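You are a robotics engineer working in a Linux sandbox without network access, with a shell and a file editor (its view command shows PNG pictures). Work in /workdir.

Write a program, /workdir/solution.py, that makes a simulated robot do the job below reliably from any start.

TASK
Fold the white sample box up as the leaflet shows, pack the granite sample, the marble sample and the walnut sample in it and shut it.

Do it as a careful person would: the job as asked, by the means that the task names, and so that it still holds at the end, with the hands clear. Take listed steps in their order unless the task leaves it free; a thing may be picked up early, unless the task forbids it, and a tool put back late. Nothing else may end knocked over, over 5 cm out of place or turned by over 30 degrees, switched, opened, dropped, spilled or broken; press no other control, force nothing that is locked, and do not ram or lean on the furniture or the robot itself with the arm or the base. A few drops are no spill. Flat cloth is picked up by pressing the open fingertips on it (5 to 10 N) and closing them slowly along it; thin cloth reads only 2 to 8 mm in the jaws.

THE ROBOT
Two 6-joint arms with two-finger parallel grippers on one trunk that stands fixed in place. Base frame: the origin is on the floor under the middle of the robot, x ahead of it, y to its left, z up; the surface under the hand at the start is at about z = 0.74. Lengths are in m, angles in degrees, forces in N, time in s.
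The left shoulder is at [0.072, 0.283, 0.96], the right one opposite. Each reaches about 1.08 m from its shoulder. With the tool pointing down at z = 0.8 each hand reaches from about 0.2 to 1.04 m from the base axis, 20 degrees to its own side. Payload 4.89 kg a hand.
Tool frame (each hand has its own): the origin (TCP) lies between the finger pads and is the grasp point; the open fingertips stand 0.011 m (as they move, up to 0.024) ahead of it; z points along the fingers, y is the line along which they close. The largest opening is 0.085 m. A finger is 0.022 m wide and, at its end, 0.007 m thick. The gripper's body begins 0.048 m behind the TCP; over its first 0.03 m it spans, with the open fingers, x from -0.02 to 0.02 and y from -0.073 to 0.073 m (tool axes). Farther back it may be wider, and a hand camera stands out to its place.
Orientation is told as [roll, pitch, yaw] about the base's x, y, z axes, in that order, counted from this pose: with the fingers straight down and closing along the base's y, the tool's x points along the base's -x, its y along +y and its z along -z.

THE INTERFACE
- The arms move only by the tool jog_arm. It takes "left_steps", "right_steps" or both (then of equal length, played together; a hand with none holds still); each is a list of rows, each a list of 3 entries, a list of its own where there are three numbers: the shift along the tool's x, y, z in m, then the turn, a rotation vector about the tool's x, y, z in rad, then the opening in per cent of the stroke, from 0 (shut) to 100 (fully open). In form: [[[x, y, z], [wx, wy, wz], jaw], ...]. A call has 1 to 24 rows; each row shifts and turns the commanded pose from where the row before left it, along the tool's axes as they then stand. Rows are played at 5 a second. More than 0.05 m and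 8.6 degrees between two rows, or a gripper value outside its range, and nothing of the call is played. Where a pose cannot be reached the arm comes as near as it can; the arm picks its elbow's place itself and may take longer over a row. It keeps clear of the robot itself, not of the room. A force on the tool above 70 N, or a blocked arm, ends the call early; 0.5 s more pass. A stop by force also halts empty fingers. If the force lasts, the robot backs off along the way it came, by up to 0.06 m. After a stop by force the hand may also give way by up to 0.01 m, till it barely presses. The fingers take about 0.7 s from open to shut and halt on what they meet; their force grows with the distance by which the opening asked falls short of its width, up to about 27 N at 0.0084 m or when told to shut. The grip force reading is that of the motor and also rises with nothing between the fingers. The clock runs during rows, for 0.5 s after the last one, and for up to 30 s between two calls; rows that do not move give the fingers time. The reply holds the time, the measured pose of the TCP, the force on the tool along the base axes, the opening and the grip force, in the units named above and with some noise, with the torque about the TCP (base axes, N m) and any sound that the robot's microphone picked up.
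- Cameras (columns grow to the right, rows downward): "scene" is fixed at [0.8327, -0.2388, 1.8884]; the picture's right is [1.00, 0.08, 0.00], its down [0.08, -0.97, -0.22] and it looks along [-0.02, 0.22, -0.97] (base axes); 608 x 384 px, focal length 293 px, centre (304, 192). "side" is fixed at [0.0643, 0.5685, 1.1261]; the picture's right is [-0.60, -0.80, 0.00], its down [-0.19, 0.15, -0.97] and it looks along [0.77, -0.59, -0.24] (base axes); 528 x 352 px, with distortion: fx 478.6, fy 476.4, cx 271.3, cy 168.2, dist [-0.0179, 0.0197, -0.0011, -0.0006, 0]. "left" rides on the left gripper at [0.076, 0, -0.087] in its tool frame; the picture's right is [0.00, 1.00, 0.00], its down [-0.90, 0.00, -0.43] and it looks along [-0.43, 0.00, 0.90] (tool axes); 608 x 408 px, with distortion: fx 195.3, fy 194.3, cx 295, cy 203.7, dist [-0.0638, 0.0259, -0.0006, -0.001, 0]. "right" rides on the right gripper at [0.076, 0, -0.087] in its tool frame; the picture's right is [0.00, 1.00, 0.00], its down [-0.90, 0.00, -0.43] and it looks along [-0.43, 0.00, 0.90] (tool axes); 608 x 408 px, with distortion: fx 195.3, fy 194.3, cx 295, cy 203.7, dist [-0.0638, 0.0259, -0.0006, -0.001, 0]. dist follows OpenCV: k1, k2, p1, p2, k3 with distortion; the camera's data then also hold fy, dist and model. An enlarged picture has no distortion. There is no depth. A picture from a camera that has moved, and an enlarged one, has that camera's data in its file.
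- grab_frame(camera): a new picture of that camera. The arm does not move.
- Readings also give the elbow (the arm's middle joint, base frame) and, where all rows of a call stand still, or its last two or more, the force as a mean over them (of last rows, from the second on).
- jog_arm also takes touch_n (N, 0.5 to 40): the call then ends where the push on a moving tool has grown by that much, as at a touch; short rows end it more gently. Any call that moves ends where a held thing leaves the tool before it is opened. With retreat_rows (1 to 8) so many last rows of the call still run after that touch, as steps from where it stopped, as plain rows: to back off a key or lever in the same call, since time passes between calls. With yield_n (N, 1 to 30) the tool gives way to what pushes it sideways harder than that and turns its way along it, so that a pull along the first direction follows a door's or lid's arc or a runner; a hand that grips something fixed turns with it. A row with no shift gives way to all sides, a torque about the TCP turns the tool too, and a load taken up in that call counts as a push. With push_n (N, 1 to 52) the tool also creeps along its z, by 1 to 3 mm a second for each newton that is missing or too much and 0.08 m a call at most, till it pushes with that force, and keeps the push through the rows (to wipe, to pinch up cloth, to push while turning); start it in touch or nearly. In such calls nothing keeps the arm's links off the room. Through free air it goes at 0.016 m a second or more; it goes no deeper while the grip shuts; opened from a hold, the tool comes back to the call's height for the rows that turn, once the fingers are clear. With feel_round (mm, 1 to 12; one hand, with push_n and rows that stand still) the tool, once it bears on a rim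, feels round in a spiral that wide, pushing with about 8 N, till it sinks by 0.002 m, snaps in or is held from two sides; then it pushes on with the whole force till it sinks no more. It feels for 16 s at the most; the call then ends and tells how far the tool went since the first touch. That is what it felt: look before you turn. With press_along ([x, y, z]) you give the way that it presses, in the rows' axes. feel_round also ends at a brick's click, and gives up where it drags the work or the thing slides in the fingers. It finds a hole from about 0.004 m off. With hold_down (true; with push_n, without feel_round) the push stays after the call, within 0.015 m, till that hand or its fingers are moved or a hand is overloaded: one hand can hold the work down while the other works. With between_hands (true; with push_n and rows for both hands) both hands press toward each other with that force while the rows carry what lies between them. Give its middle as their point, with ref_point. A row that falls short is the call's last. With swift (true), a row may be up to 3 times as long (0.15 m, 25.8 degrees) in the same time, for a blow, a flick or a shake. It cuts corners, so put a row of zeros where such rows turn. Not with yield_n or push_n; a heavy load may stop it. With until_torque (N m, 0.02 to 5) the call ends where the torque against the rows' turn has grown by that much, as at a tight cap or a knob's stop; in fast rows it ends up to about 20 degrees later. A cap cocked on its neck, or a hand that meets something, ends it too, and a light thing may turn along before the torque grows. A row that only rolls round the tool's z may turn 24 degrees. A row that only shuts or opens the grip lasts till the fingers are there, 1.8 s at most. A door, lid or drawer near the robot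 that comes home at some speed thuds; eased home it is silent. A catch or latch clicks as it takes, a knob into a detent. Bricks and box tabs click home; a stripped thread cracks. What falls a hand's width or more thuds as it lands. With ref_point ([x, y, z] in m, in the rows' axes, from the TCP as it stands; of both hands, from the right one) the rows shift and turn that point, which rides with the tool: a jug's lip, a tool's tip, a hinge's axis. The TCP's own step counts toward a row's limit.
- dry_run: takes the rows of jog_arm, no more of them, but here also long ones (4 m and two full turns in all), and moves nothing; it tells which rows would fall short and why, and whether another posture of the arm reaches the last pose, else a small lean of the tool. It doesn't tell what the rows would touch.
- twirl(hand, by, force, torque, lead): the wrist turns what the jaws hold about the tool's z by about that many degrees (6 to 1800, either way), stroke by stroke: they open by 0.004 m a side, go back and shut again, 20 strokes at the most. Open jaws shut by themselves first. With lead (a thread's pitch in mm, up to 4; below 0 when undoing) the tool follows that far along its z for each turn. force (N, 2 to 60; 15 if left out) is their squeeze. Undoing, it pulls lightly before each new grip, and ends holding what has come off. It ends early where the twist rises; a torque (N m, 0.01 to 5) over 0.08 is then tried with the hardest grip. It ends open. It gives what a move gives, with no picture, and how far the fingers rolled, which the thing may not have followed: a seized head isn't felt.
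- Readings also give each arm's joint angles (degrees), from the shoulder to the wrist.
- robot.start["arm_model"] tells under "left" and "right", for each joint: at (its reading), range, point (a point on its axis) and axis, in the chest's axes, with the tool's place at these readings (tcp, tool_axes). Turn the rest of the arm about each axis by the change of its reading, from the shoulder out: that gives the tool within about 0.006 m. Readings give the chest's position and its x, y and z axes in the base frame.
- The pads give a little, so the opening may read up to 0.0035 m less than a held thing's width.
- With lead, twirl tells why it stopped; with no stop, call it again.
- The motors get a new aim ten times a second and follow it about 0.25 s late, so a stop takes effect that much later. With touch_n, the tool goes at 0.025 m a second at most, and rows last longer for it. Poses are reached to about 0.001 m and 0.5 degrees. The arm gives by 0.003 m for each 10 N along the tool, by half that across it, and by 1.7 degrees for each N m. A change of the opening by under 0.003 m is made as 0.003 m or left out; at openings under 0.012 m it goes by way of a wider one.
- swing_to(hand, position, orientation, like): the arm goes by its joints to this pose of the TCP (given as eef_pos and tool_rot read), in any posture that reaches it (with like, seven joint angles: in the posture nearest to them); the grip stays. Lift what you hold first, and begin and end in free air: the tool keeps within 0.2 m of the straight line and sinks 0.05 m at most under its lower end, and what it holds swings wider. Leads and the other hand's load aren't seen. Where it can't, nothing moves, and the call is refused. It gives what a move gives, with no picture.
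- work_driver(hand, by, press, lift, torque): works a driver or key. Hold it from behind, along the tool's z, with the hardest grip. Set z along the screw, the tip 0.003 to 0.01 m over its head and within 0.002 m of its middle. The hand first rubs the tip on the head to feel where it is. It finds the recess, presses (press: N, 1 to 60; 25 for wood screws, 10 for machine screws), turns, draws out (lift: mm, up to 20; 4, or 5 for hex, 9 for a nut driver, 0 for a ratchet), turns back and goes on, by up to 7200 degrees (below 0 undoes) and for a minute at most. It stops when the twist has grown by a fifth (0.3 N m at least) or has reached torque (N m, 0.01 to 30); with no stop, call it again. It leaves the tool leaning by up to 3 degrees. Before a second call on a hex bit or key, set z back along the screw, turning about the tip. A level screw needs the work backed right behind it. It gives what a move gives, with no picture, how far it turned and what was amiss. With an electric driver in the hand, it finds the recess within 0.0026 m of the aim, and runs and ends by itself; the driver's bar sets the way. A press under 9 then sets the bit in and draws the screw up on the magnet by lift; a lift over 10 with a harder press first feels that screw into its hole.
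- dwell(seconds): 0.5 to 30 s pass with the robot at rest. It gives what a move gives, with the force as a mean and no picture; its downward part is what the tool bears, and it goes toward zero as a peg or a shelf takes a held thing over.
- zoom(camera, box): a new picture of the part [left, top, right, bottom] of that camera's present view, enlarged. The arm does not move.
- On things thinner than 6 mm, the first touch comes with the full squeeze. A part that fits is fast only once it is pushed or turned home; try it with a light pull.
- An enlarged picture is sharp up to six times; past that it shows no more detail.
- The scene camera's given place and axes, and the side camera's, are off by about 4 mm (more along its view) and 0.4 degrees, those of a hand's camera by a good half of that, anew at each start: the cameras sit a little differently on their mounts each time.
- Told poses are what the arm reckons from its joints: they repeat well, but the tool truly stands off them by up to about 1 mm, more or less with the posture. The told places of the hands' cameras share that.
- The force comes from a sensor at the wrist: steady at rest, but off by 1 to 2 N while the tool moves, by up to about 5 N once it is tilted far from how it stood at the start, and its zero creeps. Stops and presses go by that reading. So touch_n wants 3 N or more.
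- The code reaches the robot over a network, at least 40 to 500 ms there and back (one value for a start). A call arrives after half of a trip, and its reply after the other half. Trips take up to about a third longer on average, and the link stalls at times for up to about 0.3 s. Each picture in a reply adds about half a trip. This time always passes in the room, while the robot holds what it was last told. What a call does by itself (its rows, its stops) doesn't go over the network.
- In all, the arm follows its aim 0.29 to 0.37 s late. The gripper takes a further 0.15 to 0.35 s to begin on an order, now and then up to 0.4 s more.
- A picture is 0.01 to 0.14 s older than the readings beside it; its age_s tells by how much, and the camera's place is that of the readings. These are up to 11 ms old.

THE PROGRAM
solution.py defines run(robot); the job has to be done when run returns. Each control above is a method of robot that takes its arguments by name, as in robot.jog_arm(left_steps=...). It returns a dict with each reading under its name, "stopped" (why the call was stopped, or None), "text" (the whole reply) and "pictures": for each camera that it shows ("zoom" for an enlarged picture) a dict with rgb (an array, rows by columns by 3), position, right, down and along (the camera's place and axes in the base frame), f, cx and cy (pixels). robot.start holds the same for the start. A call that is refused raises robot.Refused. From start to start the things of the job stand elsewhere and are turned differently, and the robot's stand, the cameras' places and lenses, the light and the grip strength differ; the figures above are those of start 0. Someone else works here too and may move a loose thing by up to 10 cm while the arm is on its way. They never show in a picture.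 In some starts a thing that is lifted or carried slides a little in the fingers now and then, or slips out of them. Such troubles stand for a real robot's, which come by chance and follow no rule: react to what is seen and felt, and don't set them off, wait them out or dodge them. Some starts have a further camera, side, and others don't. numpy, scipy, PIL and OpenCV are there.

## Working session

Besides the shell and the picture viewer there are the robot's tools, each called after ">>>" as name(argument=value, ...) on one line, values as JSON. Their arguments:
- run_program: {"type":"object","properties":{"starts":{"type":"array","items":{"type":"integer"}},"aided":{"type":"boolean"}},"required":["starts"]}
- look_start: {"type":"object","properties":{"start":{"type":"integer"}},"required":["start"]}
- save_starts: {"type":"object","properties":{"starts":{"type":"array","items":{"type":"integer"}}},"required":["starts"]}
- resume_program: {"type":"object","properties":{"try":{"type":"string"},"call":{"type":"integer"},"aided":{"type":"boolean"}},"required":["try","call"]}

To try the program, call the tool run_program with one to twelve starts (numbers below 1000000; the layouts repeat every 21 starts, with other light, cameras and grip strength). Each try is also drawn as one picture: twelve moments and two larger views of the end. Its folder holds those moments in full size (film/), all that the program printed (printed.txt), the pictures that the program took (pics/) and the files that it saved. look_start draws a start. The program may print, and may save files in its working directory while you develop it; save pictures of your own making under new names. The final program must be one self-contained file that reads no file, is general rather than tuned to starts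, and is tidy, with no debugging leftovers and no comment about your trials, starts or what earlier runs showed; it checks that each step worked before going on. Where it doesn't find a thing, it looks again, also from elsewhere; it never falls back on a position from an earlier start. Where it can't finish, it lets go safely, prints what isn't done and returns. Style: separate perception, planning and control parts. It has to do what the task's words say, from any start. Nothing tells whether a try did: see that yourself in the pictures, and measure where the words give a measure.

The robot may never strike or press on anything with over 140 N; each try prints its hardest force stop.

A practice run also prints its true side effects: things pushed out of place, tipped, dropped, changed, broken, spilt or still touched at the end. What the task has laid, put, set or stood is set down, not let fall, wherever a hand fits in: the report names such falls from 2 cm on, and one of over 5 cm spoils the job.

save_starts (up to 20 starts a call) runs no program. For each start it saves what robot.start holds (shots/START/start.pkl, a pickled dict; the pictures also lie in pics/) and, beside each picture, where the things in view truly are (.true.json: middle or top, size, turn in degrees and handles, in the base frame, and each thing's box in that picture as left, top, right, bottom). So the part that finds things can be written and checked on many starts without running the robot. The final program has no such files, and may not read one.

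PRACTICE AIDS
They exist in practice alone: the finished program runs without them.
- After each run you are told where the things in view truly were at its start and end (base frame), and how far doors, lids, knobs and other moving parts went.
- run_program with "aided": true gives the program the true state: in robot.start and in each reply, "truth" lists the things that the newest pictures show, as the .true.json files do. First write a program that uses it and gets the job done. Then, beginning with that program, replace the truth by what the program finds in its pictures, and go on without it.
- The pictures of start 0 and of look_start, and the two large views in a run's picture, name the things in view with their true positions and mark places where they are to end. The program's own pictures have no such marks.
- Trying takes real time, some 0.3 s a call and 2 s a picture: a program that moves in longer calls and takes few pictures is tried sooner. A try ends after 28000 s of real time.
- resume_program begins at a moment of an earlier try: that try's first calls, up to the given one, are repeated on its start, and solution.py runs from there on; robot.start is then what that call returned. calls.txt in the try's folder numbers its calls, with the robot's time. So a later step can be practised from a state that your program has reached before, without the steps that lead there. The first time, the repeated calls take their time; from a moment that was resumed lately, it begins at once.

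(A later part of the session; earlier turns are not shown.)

```bash
cd /workdir && cat src/5_job.py
```

```text
# ======================================================================================
# The job
# ======================================================================================

CARD_GRIP = (1.0, 6.0)
SIDES = ('side_r', 'side_l')
EARS = ('ear_fr', 'ear_fl', 'ear_br', 'ear_bl')
FRONT = ('front', 'rim', 'inner')
LID_PARTS = ('back', 'lid', 'wing_l', 'wing_r', 'flap')
LOCKED = {'front': 89, 'rim': 82, 'inner': 97, 'side_r': 89, 'side_l': 89, 'ear_fr': 90, 'ear_fl': 90}
SPRUNG_BACK = {'back': 43, 'lid': 24}  # where the lid rests if it is let go before its flap is in
RAISED = 72.0  # a crease that rests at this angle or more counts as folded
OVERBENT = 147.0
CREEP = 10.0  # seconds for which an overbent crease is held, so that it takes a set
ATTEMPTS = 7


class Job:
    def __init__(self, robot):
        self.robot, self.rig, self.troubles = robot, Rig(robot), (Fault, robot.Refused)
        self.cameras = {hand: Camera() for hand in HANDS}
        self.box = self.edge = None
        self.samples, self.taken_from, self.packed = {}, {}, []
        self.creased, self.squeezes = set(), 0

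    # ---- looking

    def picture(self, hand):
        return View(self.robot.grab_frame(camera=hand)['pictures'][hand], self.cameras[hand], self.rig.width(hand))

    def look(self, poses):
        with suppress(OutOfReach):
            self.rig.move({hand: [(there, STROKE)] + [there] * 2 for hand, there in poses.items()})
        return [self.picture(hand) for hand in poses]

    def look_into_tray(self):
        self.park('left')
        self.rig.go('right', [(overhead_view(self.box), STROKE)] * 3)
        picture = self.robot.zoom(camera='right', box=[145, 0, 445, 222])['pictures']['zoom']
        self.park('right')
        return View(picture, self.cameras['right'])

    def park(self, *hands):
        self.rig.move({hand: PARK[hand] for hand in hands or HANDS})

    def survey(self):
        """Finds the blank, the table's edge and the samples, and calibrates the hands' cameras."""
        self.rig.move({hand: shift(z=max(0, 1050 - self.rig.aim[hand][2, 3])) @ self.rig.aim[hand] for hand in HANDS})
        for poses in table_views():
            views = self.look(poses)
            blank = find_blank(views)
            if blank:
                views += self.look(next(box_views(blank.point(0, 60))))
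                self.box = calibrate(views, blank)
                if self.box:
                    break
        else:
            raise Fault('the blank is not in sight')
        self.edge = find_edge(views, self.box)
        self.samples = find_samples(views[:2], self.box, self.edge)
        if len(self.samples) < len(SAMPLES):
            self.park('right')
            self.locate_samples()

    def measure(self, *free):
        """Updates the box's place and the named creases from a picture of each hand."""
        middle = (0, 130, 40) if 'back' in free else (0, 60, 0) if self.unfolded(SIDES) else (0, 0, 0)
        for poses in box_views(self.box.point(*middle)):
            box = fit_box(self.look(poses), self.box, {name: 118 if name in self.creased else 42 for name in free})
            if box:
                self.box = box
                return box
        raise Fault('the box is not in sight')

    def locate_samples(self):
        """Looks the table over, from one place after another till all samples that are not packed show."""
        self.samples = {}
        for there in sample_views():
            self.samples.update(find_samples(self.look({'left': there}), self.box, self.edge))
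            self.samples = {name: place for name, place in self.samples.items() if name not in self.packed}
            if len(self.samples) + len(self.packed) == len(SAMPLES):
                return

    def expect(self, **angles):
        """Notes where creases that are being folded should come to rest."""
        self.box = self.box.folded(**angles)
        self.creased.update(angles)

    def unfolded(self, names):
        return [name for name in names if self.box.angles[name] < RAISED]

    # ---- folding

    def hold_down(self, crease):
        """Sets a hand down on the box; returns the hand that is to fold the crease, and the one that holds."""
        holder, u, v, heading, lean = HOLDS[crease]
        self.park()
        self.rig.press(holder, pressing(self.box.point(u, v, CARD), heading, lean), 20)
        return HANDS[holder == 'left'], holder

    def let_go(self, hand, holder):
        self.rig.rise(hand, 80)
        self.park(hand)
        self.rig.lift_off(holder)
        self.park(holder)

    def drag_blank(self, goal):
        """Drags the blank under two fingertips, a little too far because they slip."""
        rig, box = self.rig, self.box
        error = np.append((goal - box.place)[:2], wrap(goal[2] - box.place[2]))
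        route = route_blank(box, goal + error * [0.15, 0.1, 0.3], self.samples.values(), self.edge)
        spots = {'left': box.point(0, -125, CARD), 'right': box.point(-30, 230, CARD)}
        self.park()
        for hand, heading in (('left', -60), ('right', 75)):
            rig.press(hand, pressing(spots[hand], heading), 10)
        seen = fit_box([self.picture(hand) for hand in HANDS], box, {})
        if seen and norm((seen.place - box.place)[:2]) < 15:
            motions = [on_table(*place) @ inv(box.pose) for place in route]
            rig.move({hand: [shift(*(apply(motion, spot) - spot)) @ rig.aim[hand] for motion in motions]
                      for hand, spot in spots.items()})
            self.box = box.moved(goal)
        rig.lift_off(*HANDS)

    def bring_to_edge(self, goal):
        """Gets the blank near enough to its place for the near side wall to overhang the table's edge."""
        for _ in range(5):
            error = self.box.place - goal
            if -35 < error[0] < 25 and abs(error[1]) < 35 and abs(wrap(error[2])) < 7:
                return
            self.drag_blank(goal)
            self.measure(*SIDES)
        raise Fault('the blank does not slide to the edge')

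    def raise_sides(self):
        """The left hand creases the near wall and tips the box up by it; the right hand takes the far wall."""
        if not self.unfolded(SIDES):
            return
        rig, goal = self.rig, folding_place(self.samples.values(), self.edge)
        self.bring_to_edge(goal)
        self.park()
        rest = self.box.angles['side_r']
        rig.go('left', [(near_pinch(self.box, 90, 200), 55), shift(-30) @ near_pinch(self.box, (90 + rest) / 2, 130),
                        near_pinch(self.box, rest, 70)])
        rig.ease('left', near_pinch(self.box, rest))
        rig.grasp('left', *CARD_GRIP)
        self.box = self.box.moved(goal)
        self.expect(side_r=85)
        rig.go('left', near_pinch(self.box, rest), step=5, turn=1)
        rig.go('left', [near_pinch(self.box, angle) for angle in np.linspace(rest, OVERBENT, 24)[1:]])
        rig.wait(CREEP + 2)
        rig.go('left', [near_pinch(self.box, angle) for angle in np.linspace(OVERBENT, 86, 10)])
        if self.unfolded(['side_l']):
            self.raise_far_side()
        else:
            self.back_off('left')
        self.measure(*SIDES, *EARS)
        if self.unfolded(SIDES):
            raise Fault('a side wall does not stand')

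    def raise_far_side(self, tip=65):
        rig, box, tipped = self.rig, self.box, self.edge.tipped
        rest = box.angles['side_l']
        tipping = [tipped(angle) @ near_pinch(box, 86) for angle in np.linspace(0, tip, 12)]
        rig.go('left', tipping)
        try:
            rig.go('right', [(tipped(tip) @ far_pinch(box, rest, 110), STROKE), tipped(tip) @ far_pinch(box, rest, 80)])
            rig.ease('right', tipped(tip) @ far_pinch(box, rest))
            rig.grasp('right', *CARD_GRIP)
        except Fault:
            self.back_off('right')
            if rig.held['left']:
                rig.go('left', tipping[::-1])
            raise
        self.box = box.folded(**dict.fromkeys(EARS, -9))
        self.expect(side_l=87)
        rig.release('left', 34)
        rig.go('left', [tipped(tip) @ near_pinch(box, 86, 90), shift(z=150) @ tipped(tip) @ near_pinch(box, 86, 120)])
        rig.go('right', [tipped(tip * (1 - part)) @ far_pinch(box, rest + (75 - rest) * part)
                         for part in np.linspace(0, 1, 14)[1:]])
        rig.go('right', [far_pinch(box, angle) for angle in np.linspace(75, OVERBENT, 14)[1:]])
        rig.wait(CREEP + 2)
        rig.go('right', [far_pinch(box, angle) for angle in np.linspace(OVERBENT, 88, 10)])
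        rig.release('right', 30)
        rig.rise('right', 150)

    def take_tray(self, grip, thickness):
        rig, there = self.rig, self.box.pose @ grip
        self.park()
        rig.go('right', [(shift(z=70) @ there, 28), shift(z=35) @ there])
        rig.ease('right', there)
        rig.grasp('right', *thickness)

    def slide_tray(self, goal, tolerance):
        """Takes the tray by a wall and slides it to a place, unless it is within (x, y, yaw) of that."""
        rig = self.rig
        for _ in range(3):
            box = self.box
            start = np.append(box.place[:2], goal[2] + wrap(box.place[2] - goal[2]))
            if (np.abs(start - goal) < tolerance).all():
                return
            grip, thickness = (SIDE_GRIP, CARD_GRIP) if self.unfolded(FRONT) else (FRONT_GRIP, (5, 15))
            self.take_tray(grip, thickness)
            rig.go('right', [on_table(*place) @ grip for place in between(start, goal, 8, 4.3)])
            self.box = box.moved(goal)
            rig.release('right', 25)
            rig.rise('right', 100)
            self.measure(*LID_PARTS[:2] if abs(wrap(goal[2] - 90)) < 45 else ())
        raise Fault('the tray does not stay where it is slid')

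    def fold_ear(self, name):
        rig = self.rig
        if not self.unfolded([name]):
            return
        self.slide_tray(folding_place(self.samples.values(), self.edge), (15, 40, 8))
        box, camera = self.box, -1 if name.endswith('r') else 1
        rest = box.angles[name]
        hand, holder = self.hold_down(name)
        rig.go(hand, [(ear_pinch(box, name, rest, camera, 70), 38), ear_pinch(box, name, rest, camera, 35)])
        rig.ease(hand, ear_pinch(box, name, rest, camera))
        rig.grasp(hand, *CARD_GRIP)
        self.expect(**{name: 85})
        rig.go(hand, [ear_pinch(box, name, angle, camera) for angle in np.linspace(rest, 145, 22)[1:]])
        rig.wait(CREEP)
        rig.go(hand, [ear_pinch(box, name, angle, camera) for angle in np.linspace(145, 85, 9)[1:]])
        rig.release(hand, 25)
        rig.go(hand, ear_pinch(box, name, 85, camera, 70))
        self.let_go(hand, holder)
        self.measure(name)
        if self.unfolded([name]):
            raise Fault('it does not stay in')

    def roll_front_wall(self):
        """Raises the front wall, rolls it over the ears and clicks its tabs home."""
        rig = self.rig
        if not rig.clicks:
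            self.slide_tray(folding_place(self.samples.values(), self.edge), (6, 40, 2.5))
            hand, holder = self.hold_down('front')
            self.double_front_wall()
            self.lock_tabs()
            rig.release(hand, 22)
            rig.go(hand, rocking(self.box, 0, 70))
            self.let_go(hand, holder)
        if not rig.clicks:
            raise Fault('the tabs did not click home')
        self.expect(**LOCKED)
        self.measure()

    def double_front_wall(self):
        """Takes the wall up from where it rests; lying flat, it is hooked by its overhanging corner."""
        rig, box = self.rig, self.box
        front, bend = box.angles['front'], box.angles['rim'] + box.angles['inner']
        if not self.unfolded(FRONT):
            rig.go('left', [(rocking(box, 0, 110), 34), rocking(box, 0, 60)])
            rig.ease('left', rocking(box, 0, 14))
            return
        if bend < 55:
            rig.go('left', [hooking(box, front, bend, offset) for offset in ((25, 80), (18, 25))])
            rig.ease('left', [hooking(box, front, bend, offset) for offset in ((14, -6), (0, -6))])
            rig.go('left', [hooking(box, angle, max(bend, min(angle, 12))) for angle in np.arange(front, 67, 5)]
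                   + [rolling(box, 68, 12, 48, 20), rolling(box, 72, 12, 47, 45)]
                   + [rolling(box, angle, 12, 45, 45, 34) for angle in (76, 80, 85, 90)])
        else:
            rig.go('left', [rolling(box, 90, 12, 45, 45, 34, offset) for offset in ((45, 60), (45, 10))])
            rig.go('left', [rolling(box, 90, 12, 45, 45, 34, offset) for offset in ((45, -15), (0, -15))], step=8)
        rig.go('left', [rolling_over(box, angle) for angle in range(22, 156, 7)])
        self.expect(**LOCKED)

    def lock_tabs(self):
        """Rocks the shut fingers on the doubled wall: that walks the tabs over the floor, then into their slots."""
        rig, strokes = self.rig, ((8, 13), (0, 12))
        for attempt in range(16):
            for tilt, height in strokes:
                if not (rig.clicks and tilt):
                    rig.go('left', [(rocking(self.box, tilt, height), 0)] * 2, turn=5)
            if rig.clicks or rig.width('left') < 2 * CARD:
                return
            lift = 3 * min(attempt // 3, 3)
            if rig.width('left') < 3 * CARD + 2:
                strokes = ((10, 15 + lift), (-6, 10), (-12 - lift, 8), (0, 9))
            else:
                strokes = ((-14, 10), (2, 14 + lift))

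    def turn_lid_to_robot(self):
        """Swings the tray round, so that the lid overhangs the table's edge."""
        self.slide_tray(packing_place(self.samples.values(), self.edge), (9, 35, 5))

    def raise_back_wall(self):
        """Lifts the lid by a wing till the back wall stands, and lets it sink again."""
        self.turn_lid_to_robot()
        rig, box = self.rig, self.box
        rest = box.angles['back']

        def grip(angle, gap=15):
            return pinching(box.folded(back=angle), 'wing_l', 0, gap, -20)

        hand, holder = self.hold_down('back')
        rig.go(hand, [(grip(rest + 40, 100), 60), grip(rest, 70)])
        rig.ease(hand, grip(rest))
        rig.grasp(hand, *CARD_GRIP)
        self.expect(back=36)
        rig.go(hand, [grip(angle) for angle in np.linspace(rest, 92, 20)[1:]])
        rig.wait(CREEP)
        rig.go(hand, [grip(angle) for angle in np.linspace(92, 42, 10)[1:]])
        rig.release(hand, 42)
        rig.go(hand, grip(42, 90))
        self.let_go(hand, holder)
        if self.measure(*LID_PARTS).angles['back'] < 18:
            raise Fault('the back wall lies flat again')

    def crease_tuck(self, name, hand, grip):
        """Overbends a wing or the flap, so that it rests at about a right angle."""
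        rig, rest = self.rig, self.box.angles[name]
        rig.go(hand, [(shift(z=40) @ grip(rest, 90), 68), grip(rest, 60)])
        rig.ease(hand, grip(rest))
        rig.grasp(hand, *CARD_GRIP)
        self.expect(**{name: 86})
        rig.go(hand, [grip(angle) for angle in np.linspace(rest, 150, 24)[1:]])
        rig.wait(CREEP)
        rig.go(hand, [grip(angle) for angle in np.linspace(150, 90, 9)[1:]])
        rig.release(hand, 34)
        rig.go(hand, grip(90, 90))

    def crease_wing(self, name):
        hand, holder = self.hold_down(name)
        self.crease_tuck(name, hand, partial(tuck_pinch, self.box, name, WING_LEANS[name], 1))
        self.let_go(hand, holder)

    def crease_flap(self):
        self.park()
        rest = self.box.angles['flap']
        for hand, lean, flip in FLAP_GRIPS:
            grip = partial(tuck_pinch, self.box, 'flap', lean, flip)
            path = [shift(z=40) @ grip(rest, 90)] + [grip(angle) for angle in np.linspace(rest, 157, 8)]
            if self.rig.reaches(hand, path):
                self.crease_tuck('flap', hand, grip)
                self.rig.rise(hand, 80)
                return
        raise Fault('neither hand reaches it')

    def fold_tuck(self, name):
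        if not self.unfolded([name]):
            return
        self.turn_lid_to_robot()
        if name == 'flap':
            self.crease_flap()
        else:
            self.crease_wing(name)
        if self.measure(*LID_PARTS).angles[name] < 55:  # seen nearly edge-on, it may read well short of its angle
            raise Fault('it does not stay up')

    # ---- packing

    def obstacles(self, name):
        others = [sample_outline(place) for other, place in self.samples.items() if other != name]
        tray = [self.box.point(u, v)[:2] for u in np.linspace(-100, 100, 11) for v in np.linspace(-104, 104, 11)]
        return np.vstack(others + [tray])

    def slide_sample(self, name):
        rig, place = self.rig, self.samples[name]
        way = next(slides(place, self.obstacles(name), self.edge), None)
        if way is None:
            raise Fault(f'there is no room to draw the {name} sample nearer')
        heading = bearing(place[:2] - LEFT_ARM_BASE) - 8
        rig.press('left', pressing(np.append(place[:2], TABLE + SAMPLE[2]), heading, 48), 8, SAMPLE[1])
        rig.go('left', shift(*way[:2]) @ rig.aim['left'], step=8)
        rig.lift_off('left')

    def free_sample(self, name):
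        """Finds a sample and slides it till the left hand can take it."""
        for _ in range(4):
            self.locate_samples()
            if name not in self.samples:
                raise Fault(f'the {name} sample is not in sight')
            place = self.samples[name]
            grip = sample_grip(place)
            if (grip_opening(place, self.obstacles(name))
                    and self.rig.reaches('left', [grip @ shift(z=-100), shift(z=70) @ grip, grip])):
                return
            self.slide_sample(name)
        raise Fault(f'the {name} sample cannot be reached')

    def take_sample(self, name):
        """Grips a sample after a close look; returns the pose of the grip."""
        rig, place = self.rig, self.samples[name]
        views = self.look({'left': sample_grip(place) @ shift(z=-100)})
        seen = find_samples(views, self.box, self.edge).get(name)
        if seen is None or norm((seen - place)[:2]) > 15:
            raise Fault(f'the {name} sample has moved')
        place = self.samples[name] = seen
        grip, opening = sample_grip(place), grip_opening(place, self.obstacles(name))
        if not opening:
            raise Fault(f'there is no room for the fingers beside the {name} sample')
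        rig.go('left', [(grip @ shift(z=-60), opening), grip @ shift(z=-30)], step=20)
        rig.ease('left', grip)
        rig.grasp('left', 40, 48)
        if abs(sample_shift(self.picture('left'), place)) > 8:
            raise Fault(f'the {name} sample does not lie in the middle of the fingers')
        return grip

    def carry(self, grip, put):
        """Carries a sample over the tray's wall and lowers it; tells whether it came to rest where it should."""
        rig = self.rig
        rig.go('left', [shift(z=60) @ grip, shift(z=57) @ put], step=25)
        return rig.go('left', shift(z=-8) @ put, step=5, touch=5) and rig.aim['left'][2, 3] < put[2, 3] + 12

    def pack(self, name):
        rig = self.rig
        if name in self.taken_from and name not in self.packed:
            self.retrieve(name)
        if name in self.packed:
            return
        self.turn_lid_to_robot()
        self.park('right')
        self.free_sample(name)
        put = shift(z=CARD) @ sample_grip(packed_place(self.box, len(self.packed)))
        grip = self.take_sample(name)
        self.taken_from[name] = self.samples[name]
        if not self.carry(grip, put):
            self.carry(put, grip)
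            raise Fault('it does not come to rest on the floor of the box')
        rig.release('left', 56)
        self.packed.append(name)
        rig.rise('left', 90)

    def retrieve(self, name):
        """Gets a sample that has slipped against the tray or into it to lie flat on the table again."""
        self.park('right')
        self.locate_samples()
        if name in self.samples and clearance(tray_walls(self.box), [self.samples[name][:2]]) > 70:
            return
        for _ in range(5):
            box, walls = self.box, tray_walls(self.box)
            place = find_stray(self.look_into_tray(), box, name)
            if place is None:
                return
            top = touching(box, place)
            raised = self.rig.touch_down('left', top)
            self.rig.lift_off('left')
            inside, flat = in_tray(box, place), raised < 4
            if flat and not inside:
                return
            if flat and len(self.packed) == len(SAMPLES) - 1 and clearance(sample_outline(place), walls) > 9:
                self.packed.append(name)
                return
            others = [sample_outline(packed_place(box, number)) for number in range(len(self.packed)) if flat]
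            obstacles = np.vstack([walls, *others])
            opening = grip_opening(place, obstacles)
            if inside and opening and self.lift_out(name, place, max(raised, 0), opening):
                return
            self.drag_stray(top, way_to_open(box, place, obstacles))
            self.measure()
        raise Fault('it cannot be got out of the tray')

    def lift_out(self, name, place, raised, opening):
        """Takes a sample back to where it came from; tells whether the fingers got it by its width."""
        rig = self.rig
        grip = shift(z=CARD + raised) @ sample_grip(place)
        rig.go('left', [(shift(z=70) @ grip, opening), shift(z=40) @ grip], step=20)
        rig.go('left', grip, step=5, touch=5)
        rig.set_opening('left', 0)
        gripped = 40 < rig.width('left') < 50
        if gripped:
            rig.grasp('left', 40, 50)
            self.carry(rig.aim['left'], shift(z=min(raised, 6)) @ sample_grip(self.taken_from[name]))
        rig.release('left', opening)
        rig.rise('left', 90)
        return gripped

    def drag_stray(self, top, way):
        """While the right hand holds the tray, a fingertip draws a sample away from a wall."""
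        rig = self.rig
        self.take_tray(FAR_SIDE_GRIP, CARD_GRIP)
        rig.press('left', shift(*-5 * normalised(way)) @ top, 8, np.inf)
        rig.stroke('left', way, 8)
        rig.lift_off('left')
        rig.release('right', 25)
        rig.rise('right', 100)

    # ---- shutting

    def squeeze_wings(self):
        """Both hands press the wings' folds at once, flatter each time, so that the wings clear the side walls."""
        rig, box = self.rig, self.box
        angles = np.linspace(90, min(160 + 3 * self.squeezes, 166), 12)
        self.park()
        rig.move({hand: [squeezing(box, name, 90, 45)] for hand, name in WINGS.items()})
        met = rig.move({hand: [squeezing(box, name, angle) for angle in angles] for hand, name in WINGS.items()},
                       step=5, touch=20)
        if not met:
            self.squeezes += 1
            rig.wait(CREEP)
        rig.move({hand: [(rig.aim[hand], 78)] * 2 for hand in HANDS})
        rig.move({hand: rig.aim[hand] @ shift(z=-90) for hand in HANDS}, step=20)
        self.park()
        if met:
            raise Fault('a hand met something')
        self.measure(*LID_PARTS)

    def swing_lid(self, box):
        """Pushes the lid over with a fingertip till its wings are between the side walls."""
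        rig, back, start = self.rig, box.angles['back'], box.slope

        def swing(first, last, count):
            return [lid_push(box, max(back, np.interp(slope, [35, 80, 140], [33, 65, 90])), slope)
                    for slope in np.linspace(max(first, start), max(last, start), count)]

        beside, over = (lid_push(box, back, start, u, 18) for u in (-140, -70))
        rig.go('right', [(shift(z=60) @ lid_push(box, back, start, -150, 15), 0), beside])
        rig.go('right', over, step=20)
        rig.go('right', swing(start, 115, 25)[1:])
        if rig.go('right', swing(115, 145, 10), step=5, touch=10):
            rig.go('right', swing(125, start, 20) + [over, beside])
            raise Fault('the lid jams on the walls')

    def tuck_flap(self, box):
        """Straddles the lid's edge and draws the flap in behind the front wall."""
        rig = self.rig
        rig.go('right', [straddling(box, 155, 0, 0)]
               + [straddling(box, 160, opening, 0) for opening in (0, 12, 24, 36, 46)])
        rig.go('right', [straddling(box, 162, 46, tilt) for tilt in (8, 16, 24, 28)])
        rig.go('right', [straddling(box, 163, *grip) for grip in ((40, 30), (35, 33), (31, 36), (31, 36))])
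        rig.ease('right', [straddling(box, slope, 31, 36 - 0.7 * (slope - 163)) for slope in (165, 167, 169, 171, 172)])
        rig.go('right', [straddling(box, 172, 42, tilt) for tilt in (25, 16, 8, 0, -6)]
               + [straddling(box, 173, opening, -6) for opening in (30, 15, 0, 0)])

    def press_lid(self):
        """Presses the lid home twice, as it rises a little when the back wall settles."""
        rig = self.rig
        rig.go('right', straddling(self.box, 173, 0, 0))
        for _ in range(2):
            rig.ease('right', [straddling(self.box, slope, 0, 0) for slope in (175, 178, 181.5)])
            rig.wait(3)
            rig.go('right', straddling(self.box, 173, 0, 0), step=3)
        rig.lift_off('right')

    def shut(self):
        """Takes the lid on from where it rests."""
        if self.measure(*LID_PARTS).slope < 115:
            self.turn_lid_to_robot()
            self.squeeze_wings()
        box = self.box
        self.expect(**SPRUNG_BACK)
        self.park()
        if box.slope < 150:
            self.swing_lid(box)
        if box.slope < 174:
            self.tuck_flap(box)
        self.expect(back=89, lid=91)
        self.press_lid()
        if self.measure('back', 'lid').slope < 179:
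            raise Fault('the lid does not stay shut')

    # ---- the whole

    def back_off(self, hand):
        """Sets down what the hand carries, lets go and withdraws."""
        rig = self.rig
        if rig.held[hand] and rig.width(hand) > 30:
            rig.go(hand, shift(z=TABLE + 10 - rig.aim[hand][2, 3]) @ rig.aim[hand], step=5, touch=5)
        if rig.held[hand] or rig.width(hand) > 1:
            rig.release(hand, min(STROKE, rig.width(hand) + 20))
        if rig.aim[hand][2, 3] < 1000:
            with suppress(OutOfReach):
                rig.go(hand, rig.aim[hand] @ shift(z=-60), step=15)
            with suppress(OutOfReach):
                rig.rise(hand, max(0, 1000 - rig.aim[hand][2, 3]))

    def clear_hands(self):
        for hand in sorted(HANDS, key=lambda hand: -self.rig.aim[hand][2, 3]):
            for _ in range(3):
                try:
                    self.back_off(hand)
                    break
                except self.troubles as trouble:
                    print(f'While withdrawing the {hand} hand: {trouble}.')

    def steps(self):
        """What is to be done, how, and the creases that have to be measured before another attempt."""
        def ear(what, name):
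            return f'fold the {what} ear in', partial(self.fold_ear, name), (*SIDES, name)

        def tuck(what, name):
            return f'fold the {what} up', partial(self.fold_tuck, name), LID_PARTS

        return [('find the things', self.survey, ()),
                ('raise the side walls', self.raise_sides, SIDES + EARS),
                ear('right front', 'ear_fr'), ear('left front', 'ear_fl'),
                ('roll the front wall over', self.roll_front_wall, ('front',)),
                ear('right back', 'ear_br'), ear('left back', 'ear_bl'),
                ('raise the back wall', self.raise_back_wall, LID_PARTS),
                tuck('left wing', 'wing_l'), tuck('right wing', 'wing_r'), tuck('flap', 'flap'),
                *[(f'pack the {name} sample', partial(self.pack, name), LID_PARTS) for name in SAMPLES],
                ('shut the box', self.shut, LID_PARTS)]

    def attempt(self, what, step, creases):
        for number in range(ATTEMPTS):
            try:
                if number and creases:
                    self.park()
                    self.measure(*creases)
                step()
                return True
            except self.troubles as trouble:
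                print(f'Trying to {what}: {trouble}.')
                self.clear_hands()
        return False

    def run(self):
        steps = self.steps()
        while steps and self.attempt(*steps[0]):
            steps.pop(0)
        if steps:
            print('Not done: ' + '; '.join(what for what, *_ in steps) + '.')
        else:
            print('The samples are packed and the box is shut.')
        self.attempt('park the hands', self.park, None)


def run(robot):
    Job(robot).run()
```

```bash
cd /workdir && cat src/3_planning.py src/4_control.py
```

```text
# ======================================================================================
# Planning
# ======================================================================================

PARK = {'left': pose(axes(-Z, -X), [420, 680, 1050]), 'right': pose(axes(-Z, -X), [500, -550, 1050])}
LEFT_ARM_BASE = np.array([60.0, 420.0])
FINGER_HALF = 11.0
# While a crease is folded, the other hand holds the box down: that hand, u, v, its heading and its lean.
HOLDS = {
    'ear_fr': ('right', -10, 30, 90, 35),
    'ear_fl': ('left', 20, -172, -45, 58),
    'front': ('right', -10, 30, 90, 35),
    'ear_br': ('left', 0, -20, -90, 35),
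    'ear_bl': ('left', 0, -20, -90, 35),
    'back': ('left', -10, -20, -90, 35),
    'wing_l': ('left', 30, -55, -90, 35),
    'wing_r': ('right', -30, -55, 90, 35),
}
ROLLING_U = 40.0
WINGS = {'right': 'wing_l', 'left': 'wing_r'}
WING_LEANS = {'wing_l': -22, 'wing_r': -30}
# Ways to take the flap, the best first: hand, lean and flip.
FLAP_GRIPS = (('left', 20, -1), ('left', 35, -1), ('right', 20, 1), ('right', 5, 1))
# Places in the box for the samples: u, v and the way their length points in the box frame.
PLACES = ((-23, -30, 90), (45, -30, 90), (11, 52, 0))


def fingertips_at(point, orientation, opening=0.0):
    """The tool pose with the middle between the fingertips at a point; they swing on 57 mm links."""
    ahead = np.sqrt(57.0 ** 2 - (opening / 2 - 5.56) ** 2) - 32.4
    return pose(orientation, point - orientation @ Z * ahead)


def leaning(heading, lean, camera_ahead=False):
    """Fingers pointing down and toward a heading, closing across it."""
    along = level(heading) * unit(lean)[1] - Z * unit(lean)[0]
    return axes(along, level(heading) * (1 if camera_ahead else -1))


def pressing(point, heading, lean=35.0):
    """Shut fingertips that bear on a point of a level surface."""
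    return fingertips_at(point + Z * FINGER_HALF * unit(lean)[1], leaning(heading, lean, True))


def viewing(target, heading, lean, distance):
    """A tool pose from which the hand's camera sees a point clear of the fingers."""
    camera = target - distance * leaning(heading, lean + 6)[:, 2]
    orientation = leaning(heading, lean)
    return pose(orientation, camera - orientation @ [76, 0, -87])


def table_views():
    """Pairs of tool poses that overlook the table, the best first."""
    for x, distance in ((780, 440), (720, 500), (860, 470)):
        yield {'right': viewing(np.array([x, -300, TABLE]), 0, 8, distance),
               'left': viewing(np.array([x + 70, 130, TABLE]), 0, 14, distance)}


def box_views(target):
    """Pairs of tool poses that look at a point from two sides, the best first."""
    for right, left, farther in ((50, -55, 0), (90, -90, 0), (35, -35, 110)):
        yield {'right': viewing(target, right, 22, 340 + farther), 'left': viewing(target, left, 32, 380 + farther)}


def sample_views():
    """Poses of the left tool that overlook the table beside the box, the best first."""
    for x, y, heading in ((850, 130, -15), (740, 200, 0), (880, -20, -50), (900, 280, 5)):
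        yield viewing(np.array([x, y, TABLE]), heading, 14, 440)


def overhead_view(box):
    """A pose of the right tool from which its camera looks straight down on the tray and the table beside it."""
    return viewing(box.point(45, -12), box.place[2] - 90, 0, 340)


def pinching(box, name, along=0.0, gap=24.0, lean=0.0, flip=1):
    """Fingers on the two faces of a panel, their tips a gap short of its crease."""
    _, point, way = CREASES[name]
    out = np.append(way, 0.0)
    crease = np.abs(np.cross(out, Z))
    tip = np.append(point, CARD / 2) + out * gap + crease * along
    return box.panel(name) @ fingertips_at(tip, axes(-out, flip * crease) @ rotation(Y, lean))


def near_pinch(box, angle, gap=23.0):
    return pinching(box.folded(side_r=angle), 'side_r', -30, gap, 40)


def far_pinch(box, angle, gap=15.0):
    return pinching(box.folded(side_l=angle), 'side_l', 50, gap, 0, -1)


# Fingers that reach down over a wall of the tray, in the box frame.
FRONT_GRIP = fingertips_at(np.array([0, -EAR_V, 24]), axes(-Z, X))
SIDE_GRIP = fingertips_at(np.array([HALF_U, 25, 20]), axes(-Z, Y))
FAR_SIDE_GRIP = fingertips_at(np.array([-HALF_U, 0, 25]), axes(-Z, Y))


def ear_pinch(box, name, angle, camera, height=0.0):
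    """Fingers that reach down on to an ear of a raised side wall."""
    side, point, way = CREASES[name]
    sign = np.sign(point[0])
    out = np.array([-sign * unit(angle)[1], way[1] * unit(angle)[0], 0.0])
    root = apply(inv(box.pose) @ box.panel(side), [sign * (HALF_U + 28), point[1], CARD / 2])
    root[2] = 22 + height
    return box.pose @ fingertips_at(root + 38 * out, axes(-Z, camera * out))


def rolling(box, front, bend, tilt, opening=None, reach=30.0, offset=(0, 0), u=ROLLING_U):
    """The left hand's pose and opening while it raises the front wall and rolls it over.

    One finger bears on the inner wall, which is bent by bend from the front wall, a reach beyond
    the rim. Without a given opening, the other finger stands behind the front wall.
    """
    slope = front + bend
    rim = np.array([0, CARD / 2]) + WALL * unit(front) + RIM * unit(front + np.clip(bend - 12, bend / 2, 92))
    face, down, across = unit(slope - 90), -unit(90 - tilt), unit(180 - tilt)
    if slope < 90 - tilt:
        contact = rim + INNER * unit(slope) + CARD / 2 * face + 11 * down - 6 * across
    else:
        contact = rim + reach * unit(slope) + face * (CARD / 2 + 6 * max(0, -face @ across))
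    if opening is None:
        opening = (CARD / 2 - contact[0]) / unit(tilt)[0]
    middle = contact - opening / 2 * across + offset
    tip = np.array([u, -HALF_V - middle[0], middle[1]])
    return box.pose @ fingertips_at(tip, axes([0, -down[0], down[1]], X), opening), opening


def hooking(box, front, bend, offset=(0, 0)):
    """Shut fingers under the front wall; they move in from its corner as it rises."""
    return rolling(box, front, bend, 50, 0, offset=offset, u=np.interp(front, [15, 65], [84, ROLLING_U]))


def rolling_over(box, bend):
    """The finger slides toward the rim at first, which keeps the front wall from pushing the ears in."""
    front = np.interp(bend, [12, 50, 100, 120], [90, 87, 87, 90])
    tilt = np.interp(bend, [45, 100, 135], [45, 26, 12])
    reach = np.interp(bend, [40, 95, 112, 150], [34, 22, 22, 36])
    return rolling(box, front, bend, tilt, 45 if bend < 50 else None, reach)


def rocking(box, tilt, height):
    """Fingers shut on the doubled front wall, rocked about their tips."""
    tip = np.array([ROLLING_U, -EAR_V, height])
    return box.pose @ fingertips_at(tip, axes([0, unit(tilt)[1], -unit(tilt)[0]], X))


def tuck_pinch(box, name, lean, flip, angle, gap=17.0):
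    """Fingers on a wing or the flap at an angle; the lid is kept from rising with the flap."""
    rest = box.angles[name]
    if name == 'flap':
        box = box.folded(**{part: np.interp(angle, [min(rest, 90), 100], [box.angles[part], end])
                            for part, end in (('back', 30), ('lid', 3))})
    return pinching(box.folded(**{name: angle}), name, 0, gap, lean, flip)


def squeezing(box, name, angle, off=0.0):
    """A fingertip on the outside of a wing at an angle, while the other finger closes in under the lid."""
    gap, above = np.interp(angle, [105, 150], [26, 36]) * unit(angle) + CARD / 2 * unit(angle - 90)
    opening = above + CARD / 2 + np.interp(angle, [105, 135], [9, 0])
    gap += FINGER_HALF * abs(unit(WING_LEANS[name])[1]) + off
    grip = pinching(box.folded(**{name: 0}), name, 0, gap, WING_LEANS[name])
    return shift(*(above - opening / 2) * box.panel('lid')[:3, 2]) @ grip, opening


def lid_push(box, back, slope, u=None, off=0.0):
    """A fingertip on the lid's outside: it comes in from the side and stands up as the lid goes over."""
    upright = np.interp(slope, [70, 170], [0, 70])
    trail = np.interp(slope, [35, 75, 110, 170], [0, 30, 35, 0])
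    along = [unit(upright)[0] * unit(trail)[0], -unit(trail)[1], unit(upright)[1] * unit(trail)[0]]
    orientation = axes(along, Y) @ rotation(Z, -np.interp(upright, [20, 70], [0, 80]))
    depth = 4.3 * abs(orientation[2, 1]) + FINGER_HALF * abs(orientation[2, 0]) + off
    if u is None:
        u = np.interp(slope, [120, 165], [-70, 0])
    tip = np.array([u, HALF_V + WALL + 160, -depth])
    return box.folded(back=back, lid=slope - back).panel('lid') @ fingertips_at(tip, orientation)


def straddling(box, slope, opening, tilt):
    """One fingertip on the nearly shut lid, the other reaching over its edge to the flap."""
    contact = np.array([HALF_V, CARD / 2 + WALL]) + (LID - 33) * unit(slope) + CARD / 2 * unit(slope - 90)
    across = unit(slope + tilt)
    tip = np.append(-30, contact + opening / 2 * across)
    return box.pose @ fingertips_at(tip, axes([0, -across[1], across[0]], X), opening), opening


def clearance(outline, points):
    """How far the nearest of some points lies outside a polygon."""
    outline = cv2.convexHull(np.float32(outline))
    return min((-cv2.pointPolygonTest(outline, (float(x), float(y)), True) for x, y in points), default=np.inf)


def footprint(box):
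    return np.vstack([box.corners(name)[:, :2] for name in PANELS])


def rightmost(samples, edge, depth):
    """The least y, up to 0, that the samples take up within some depth from the table's edge."""
    points = np.vstack([np.empty((0, 2))] + [sample_outline(place) for place in samples])
    return points[edge.distance(points) < depth, 1].min(initial=0)


def folding_place(samples, edge):
    """Where the blank is folded: at the table's edge, as near to the left arm as the samples allow."""
    return edge.place(65, np.clip(rightmost(samples, edge, 225) - 215, -272, -250), 180)


def packing_place(samples, edge):
    """Where the tray is packed: its lid overhangs the table's edge and both arms reach its front."""
    return edge.place(np.clip(750 - edge.x, 118, 150), np.clip(rightmost(samples, edge, 290) - 135, -200, -170), 82)


def between(start, goal, step=8.0, turn=1.5):
    """Places on the straight way from one place to another."""
    count = int(max(norm((goal - start)[:2]) / step, abs(goal[2] - start[2]) / turn)) + 2
    return list(np.linspace(start, goal, count)[1:])


def route_blank(box, goal, samples, edge):
    """Places through which to slide the blank, clear of the samples and safely on the table."""
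    obstacles = np.vstack([np.empty((0, 2))] + [sample_outline(place, 15) for place in samples])
    outline = apply(inv(box.pose), np.pad(footprint(box), ((0, 0), (0, 1))))
    start = box.place.copy()
    start[2] = goal[2] + wrap(start[2] - goal[2])
    far = footprint(box)[:, 0].max()

    def cost(route):
        worst = 0.0
        for place in route[1::2]:
            there = on_table(*place)
            corners = apply(there, outline)[:, :2]
            worst += max(0, 20 - clearance(corners, obstacles)) ** 2
            worst += max(0, corners[:, 0].max() - max(far, 900)) ** 2
            worst += max(0, 45 - edge.distance(apply(there, [0, 85, 0]))) ** 2
        return worst + 0.1 * len(route)

    vias = [start + [dx, dy, 0] for dx in (0, -30) for dy in (-25, -50, -90, -130)]
    return min([between(start, goal)] + [between(start, via) + between(via, goal) for via in vias], key=cost)


def outward(place):
    """The heading along a sample that points away from the left arm's base."""
    radial = bearing(place[:2] - LEFT_ARM_BASE)
    return radial + wrap(place[2] - radial, 180)


def sample_grip(place):
    """The left hand's fingers across the middle of a sample that lies on the table."""
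    return fingertips_at(np.array([place[0], place[1], TABLE + 6]), leaning(outward(place), 15), SAMPLE[1])


def grip_opening(place, obstacles):
    """The opening with which the fingers fit down beside a sample; None where they do not."""
    near = (obstacles - place[:2]) @ rotation(Z, place[2])[:2, :2]
    room = np.abs(near[np.abs(near[:, 0]) < FINGER_HALF + 12, 1]).min(initial=np.inf)
    opening = min(70.0, 2 * (room - 11))
    return opening if opening >= SAMPLE[1] + 8 else None


def slides(place, obstacles, edge):
    """Shifts that bring a sample nearer to the left arm or into the open, shortest first."""
    inward = bearing(LEFT_ARM_BASE - place[:2])
    start = min(12.0, clearance(sample_outline(place), obstacles) - 2)
    for length in range(40, 320, 30):
        for aside in sorted(range(-90, 91, 10), key=abs):
            goal = place + length * level(inward + aside)
            swept = np.vstack([sample_outline(place), sample_outline(goal)])
            if (clearance(swept, obstacles) >= start and clearance(sample_outline(goal), obstacles) > 25
                    and edge.distance(goal) > 70 and norm(goal[:2] - 70 * unit(outward(goal)) - LEFT_ARM_BASE) < 865):
                yield goal - place


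def packed_place(box, number):
    u, v, turn = PLACES[number]
    return np.append(box.point(u, v)[:2], box.place[2] + turn)


def tray_walls(box):
    corners = np.array([[HALF_U, -93], [HALF_U, EAR_V], [-HALF_U, EAR_V], [-HALF_U, -93]])
    return np.array([box.point(*point)[:2] for a, b in zip(corners, np.roll(corners, -1, 0))
                     for point in np.linspace(a, b, 32, endpoint=False)])


def in_tray(box, points):
    return (np.abs((points[..., :2] - box.place[:2]) @ box.pose[:2, :2]) < [HALF_U, EAR_V]).all(-1)


def touching(box, place):
    """The lower corner of the left fingertips on the middle of a sample that lies in the tray."""
    heading = box.place[2] + 180
    return pressing(np.append(place[:2], TABLE + CARD + SAMPLE[2]) + 9 * level(heading), heading, 30)


def way_to_open(box, place, obstacles):
    """A short shift away from obstacles that crosses no wall; sideways is best, as that lays a sample flat."""
    ways = np.array([length * unit(angle) for length in range(30, 70, 10) for angle in range(0, 360, 10)])
    ways = ways[in_tray(box, place[:2] + ways) == in_tray(box, place)]
    room = norm(place[:2] + ways[:, None] - obstacles, axis=-1).min(1)
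    return ways[(np.minimum(room, 70) - 0.05 * norm(ways, axis=1) - 0.3 * np.abs(ways @ unit(place[2]))).argmax()]


# ======================================================================================
# Control
# ======================================================================================

TOOL_DOWN = np.diag([-1.0, 1.0, -1.0])
STIFFNESS = 2.2  # N for each mm that a fingertip is pressed on


class Rig:
    """Moves the hands through waypoints: poses, or pairs of a pose and an opening."""

    def __init__(self, robot):
        self.robot, self.reading = robot, robot.start
        self.aim = {hand: self.pose(hand) for hand in HANDS}
        self.opening = {hand: min(STROKE, self.width(hand)) for hand in HANDS}
        self.held = dict.fromkeys(HANDS)
        self.clicks = 0

    def pose(self, hand):
        turn = Rotation.from_euler('xyz', self.reading[hand + '_tool_rot'], degrees=True)
        return pose(turn.as_matrix() @ TOOL_DOWN, 1000 * np.array(self.reading[hand + '_eef_pos']))

    def width(self, hand):
        return 1000 * self.reading[hand + '_gripper_width']

    def force(self, hand):
        return np.array(self.reading[hand + '_contact_force'])

    def note(self, reply):
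        self.reading = reply
        self.clicks += sum(line.count('click') for line in reply['text'].splitlines() if 'heard' in line)
        for hand, least in self.held.items():
            if least and self.width(hand) < least:
                self.held[hand] = None
                raise Fault(f'the {hand} hand lost what it held')

    def _track(self, hand, waypoints, step, turn):
        last, opening, track = self.aim[hand], self.opening[hand], []
        for goal in waypoints if isinstance(waypoints, list) else [waypoints]:
            if isinstance(goal, tuple):
                goal, opening = goal
            way = goal[:3, 3] - last[:3, 3]
            twist = Rotation.from_matrix(last[:3, :3].T @ goal[:3, :3]).as_rotvec()
            count = int(np.ceil(max(norm(way) / step, np.degrees(norm(twist)) / turn, 1) - 1e-6))
            for part in np.arange(1, count + 1) / count:
                turned = last[:3, :3] @ Rotation.from_rotvec(twist * part).as_matrix()
                track.append((pose(turned, last[:3, 3] + way * part), opening))
            last = goal
        return track

    def _rows(self, hand, track):
        last, rows = self.aim[hand], []
        for goal, opening in track:
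            step, last = inv(last) @ goal, goal
            rows.append([(step[:3, 3] / 1000).tolist(), Rotation.from_matrix(step[:3, :3]).as_rotvec().tolist(),
                         float(np.clip(100 * opening / STROKE, 0, 100))])
        return rows

    def _after_stop(self, moved, stopped):
        """A stop makes both hands aim where they stand; a hand that was pressing has to press again."""
        for hand in HANDS:
            aim = self.aim[hand]
            if hand in moved or stopped:
                self.aim[hand] = self.pose(hand)
            if hand not in moved and 1.5 < norm(aim[:3, 3] - self.aim[hand][:3, 3]) < 20:
                self.robot.jog_arm(**{hand + '_steps': self._rows(hand, self._track(hand, aim, 5, 8))})
                self.aim[hand] = aim

    def move(self, paths, step=40.0, turn=8.0, touch=None):
        """Plays a path for each hand in paths; tells whether a touch of that many N ended it."""
        tracks = {hand: self._track(hand, path, step, turn) for hand, path in paths.items()}
        length = max(map(len, tracks.values()))
        for track in tracks.values():
            track += track[-1:] * (length - len(track))
        done = restarts = 0
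        while done < length:
            call = {'touch_n': touch} if touch else {}
            for hand, track in tracks.items():
                part = track[done:done + 24]
                call[hand + '_steps'] = self._rows(hand, part)
                self.aim[hand], self.opening[hand] = part[-1]
            reply = self.reading = self.robot.jog_arm(**call)
            short = 'out of reach' in reply['text'] or 'would meet' in reply['text']
            if short or reply['stopped']:
                self._after_stop(tracks, reply['stopped'])
            self.note(reply)
            if short:
                raise OutOfReach('a pose was out of reach')
            if not reply['stopped']:
                done += 24
            elif 'left the tool' in reply['text'] and restarts < 12:
                # Card that springs off a finger is reported like this, too; note() has checked the grip.
                row = re.search(r'stopped in row (\d+)', reply['text'])
                done += (int(row.group(1)) if row else len(part)) - 1
                restarts += 1
            elif touch:
                return True
            else:
                raise Fault(reply['stopped'])
        return False

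    def go(self, hand, path, **how):
        return self.move({hand: path}, **how)

    def ease(self, hand, path, limit=12):
        """Moves slowly where nothing should be in the way."""
        if self.go(hand, path, step=5, touch=limit):
            raise Fault(f'the {hand} hand met something')

    def rise(self, hand, height):
        self.go(hand, shift(z=height) @ self.aim[hand])

    def reaches(self, hand, poses):
        track = self._track(hand, poses, np.inf, 120.0)
        return 'short' not in self.robot.dry_run(**{hand + '_steps': self._rows(hand, track)})['text']

    def set_opening(self, hand, opening):
        self.go(hand, [(self.aim[hand], opening)] * 2)

    def grasp(self, hand, least, most):
        """Shuts the fingers on a thing of about known thickness and watches the grip from now on."""
        self.set_opening(hand, 0)
        if not least <= self.width(hand) <= most:
            raise Fault(f'the {hand} hand missed its grip')
        self.held[hand] = least

    def release(self, hand, opening):
        self.held[hand] = None
        self.set_opening(hand, opening)

    def touch_down(self, hand, contact):
        """Sets the shut fingertips down; tells how far above the expected contact they touched."""
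        self.go(hand, [(shift(z=100) @ contact, 0), shift(z=50) @ contact])
        if not self.go(hand, shift(z=-14) @ contact, step=4, touch=5):
            raise Fault(f'the {hand} hand found nothing to press on')
        return self.aim[hand][2, 3] - contact[2, 3]

    def press(self, hand, contact, force, tolerance=8):
        if self.touch_down(hand, contact) > tolerance:
            raise Fault(f'the {hand} hand met something')
        self.go(hand, shift(z=-max(0, force - self.force(hand)[2]) / STIFFNESS) @ self.aim[hand], step=4)

    def stroke(self, hand, way, force):
        """Draws the fingertips along; they follow what they bear on up and down."""
        track = self._track(hand, shift(*way) @ self.aim[hand], 5, 8)
        self.note(self.robot.jog_arm(push_n=force, press_along=(-Z @ self.aim[hand][:3, :3]).tolist(),
                                     **{hand + '_steps': self._rows(hand, track)}))
        self._after_stop([hand], self.reading['stopped'])

    def lift_off(self, *hands):
        self.move({hand: shift(z=20) @ self.aim[hand] for hand in hands}, step=10)
        self.move({hand: shift(z=100) @ self.aim[hand] for hand in hands})

    def wait(self, seconds):
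        self.note(self.robot.dwell(seconds=seconds))
```

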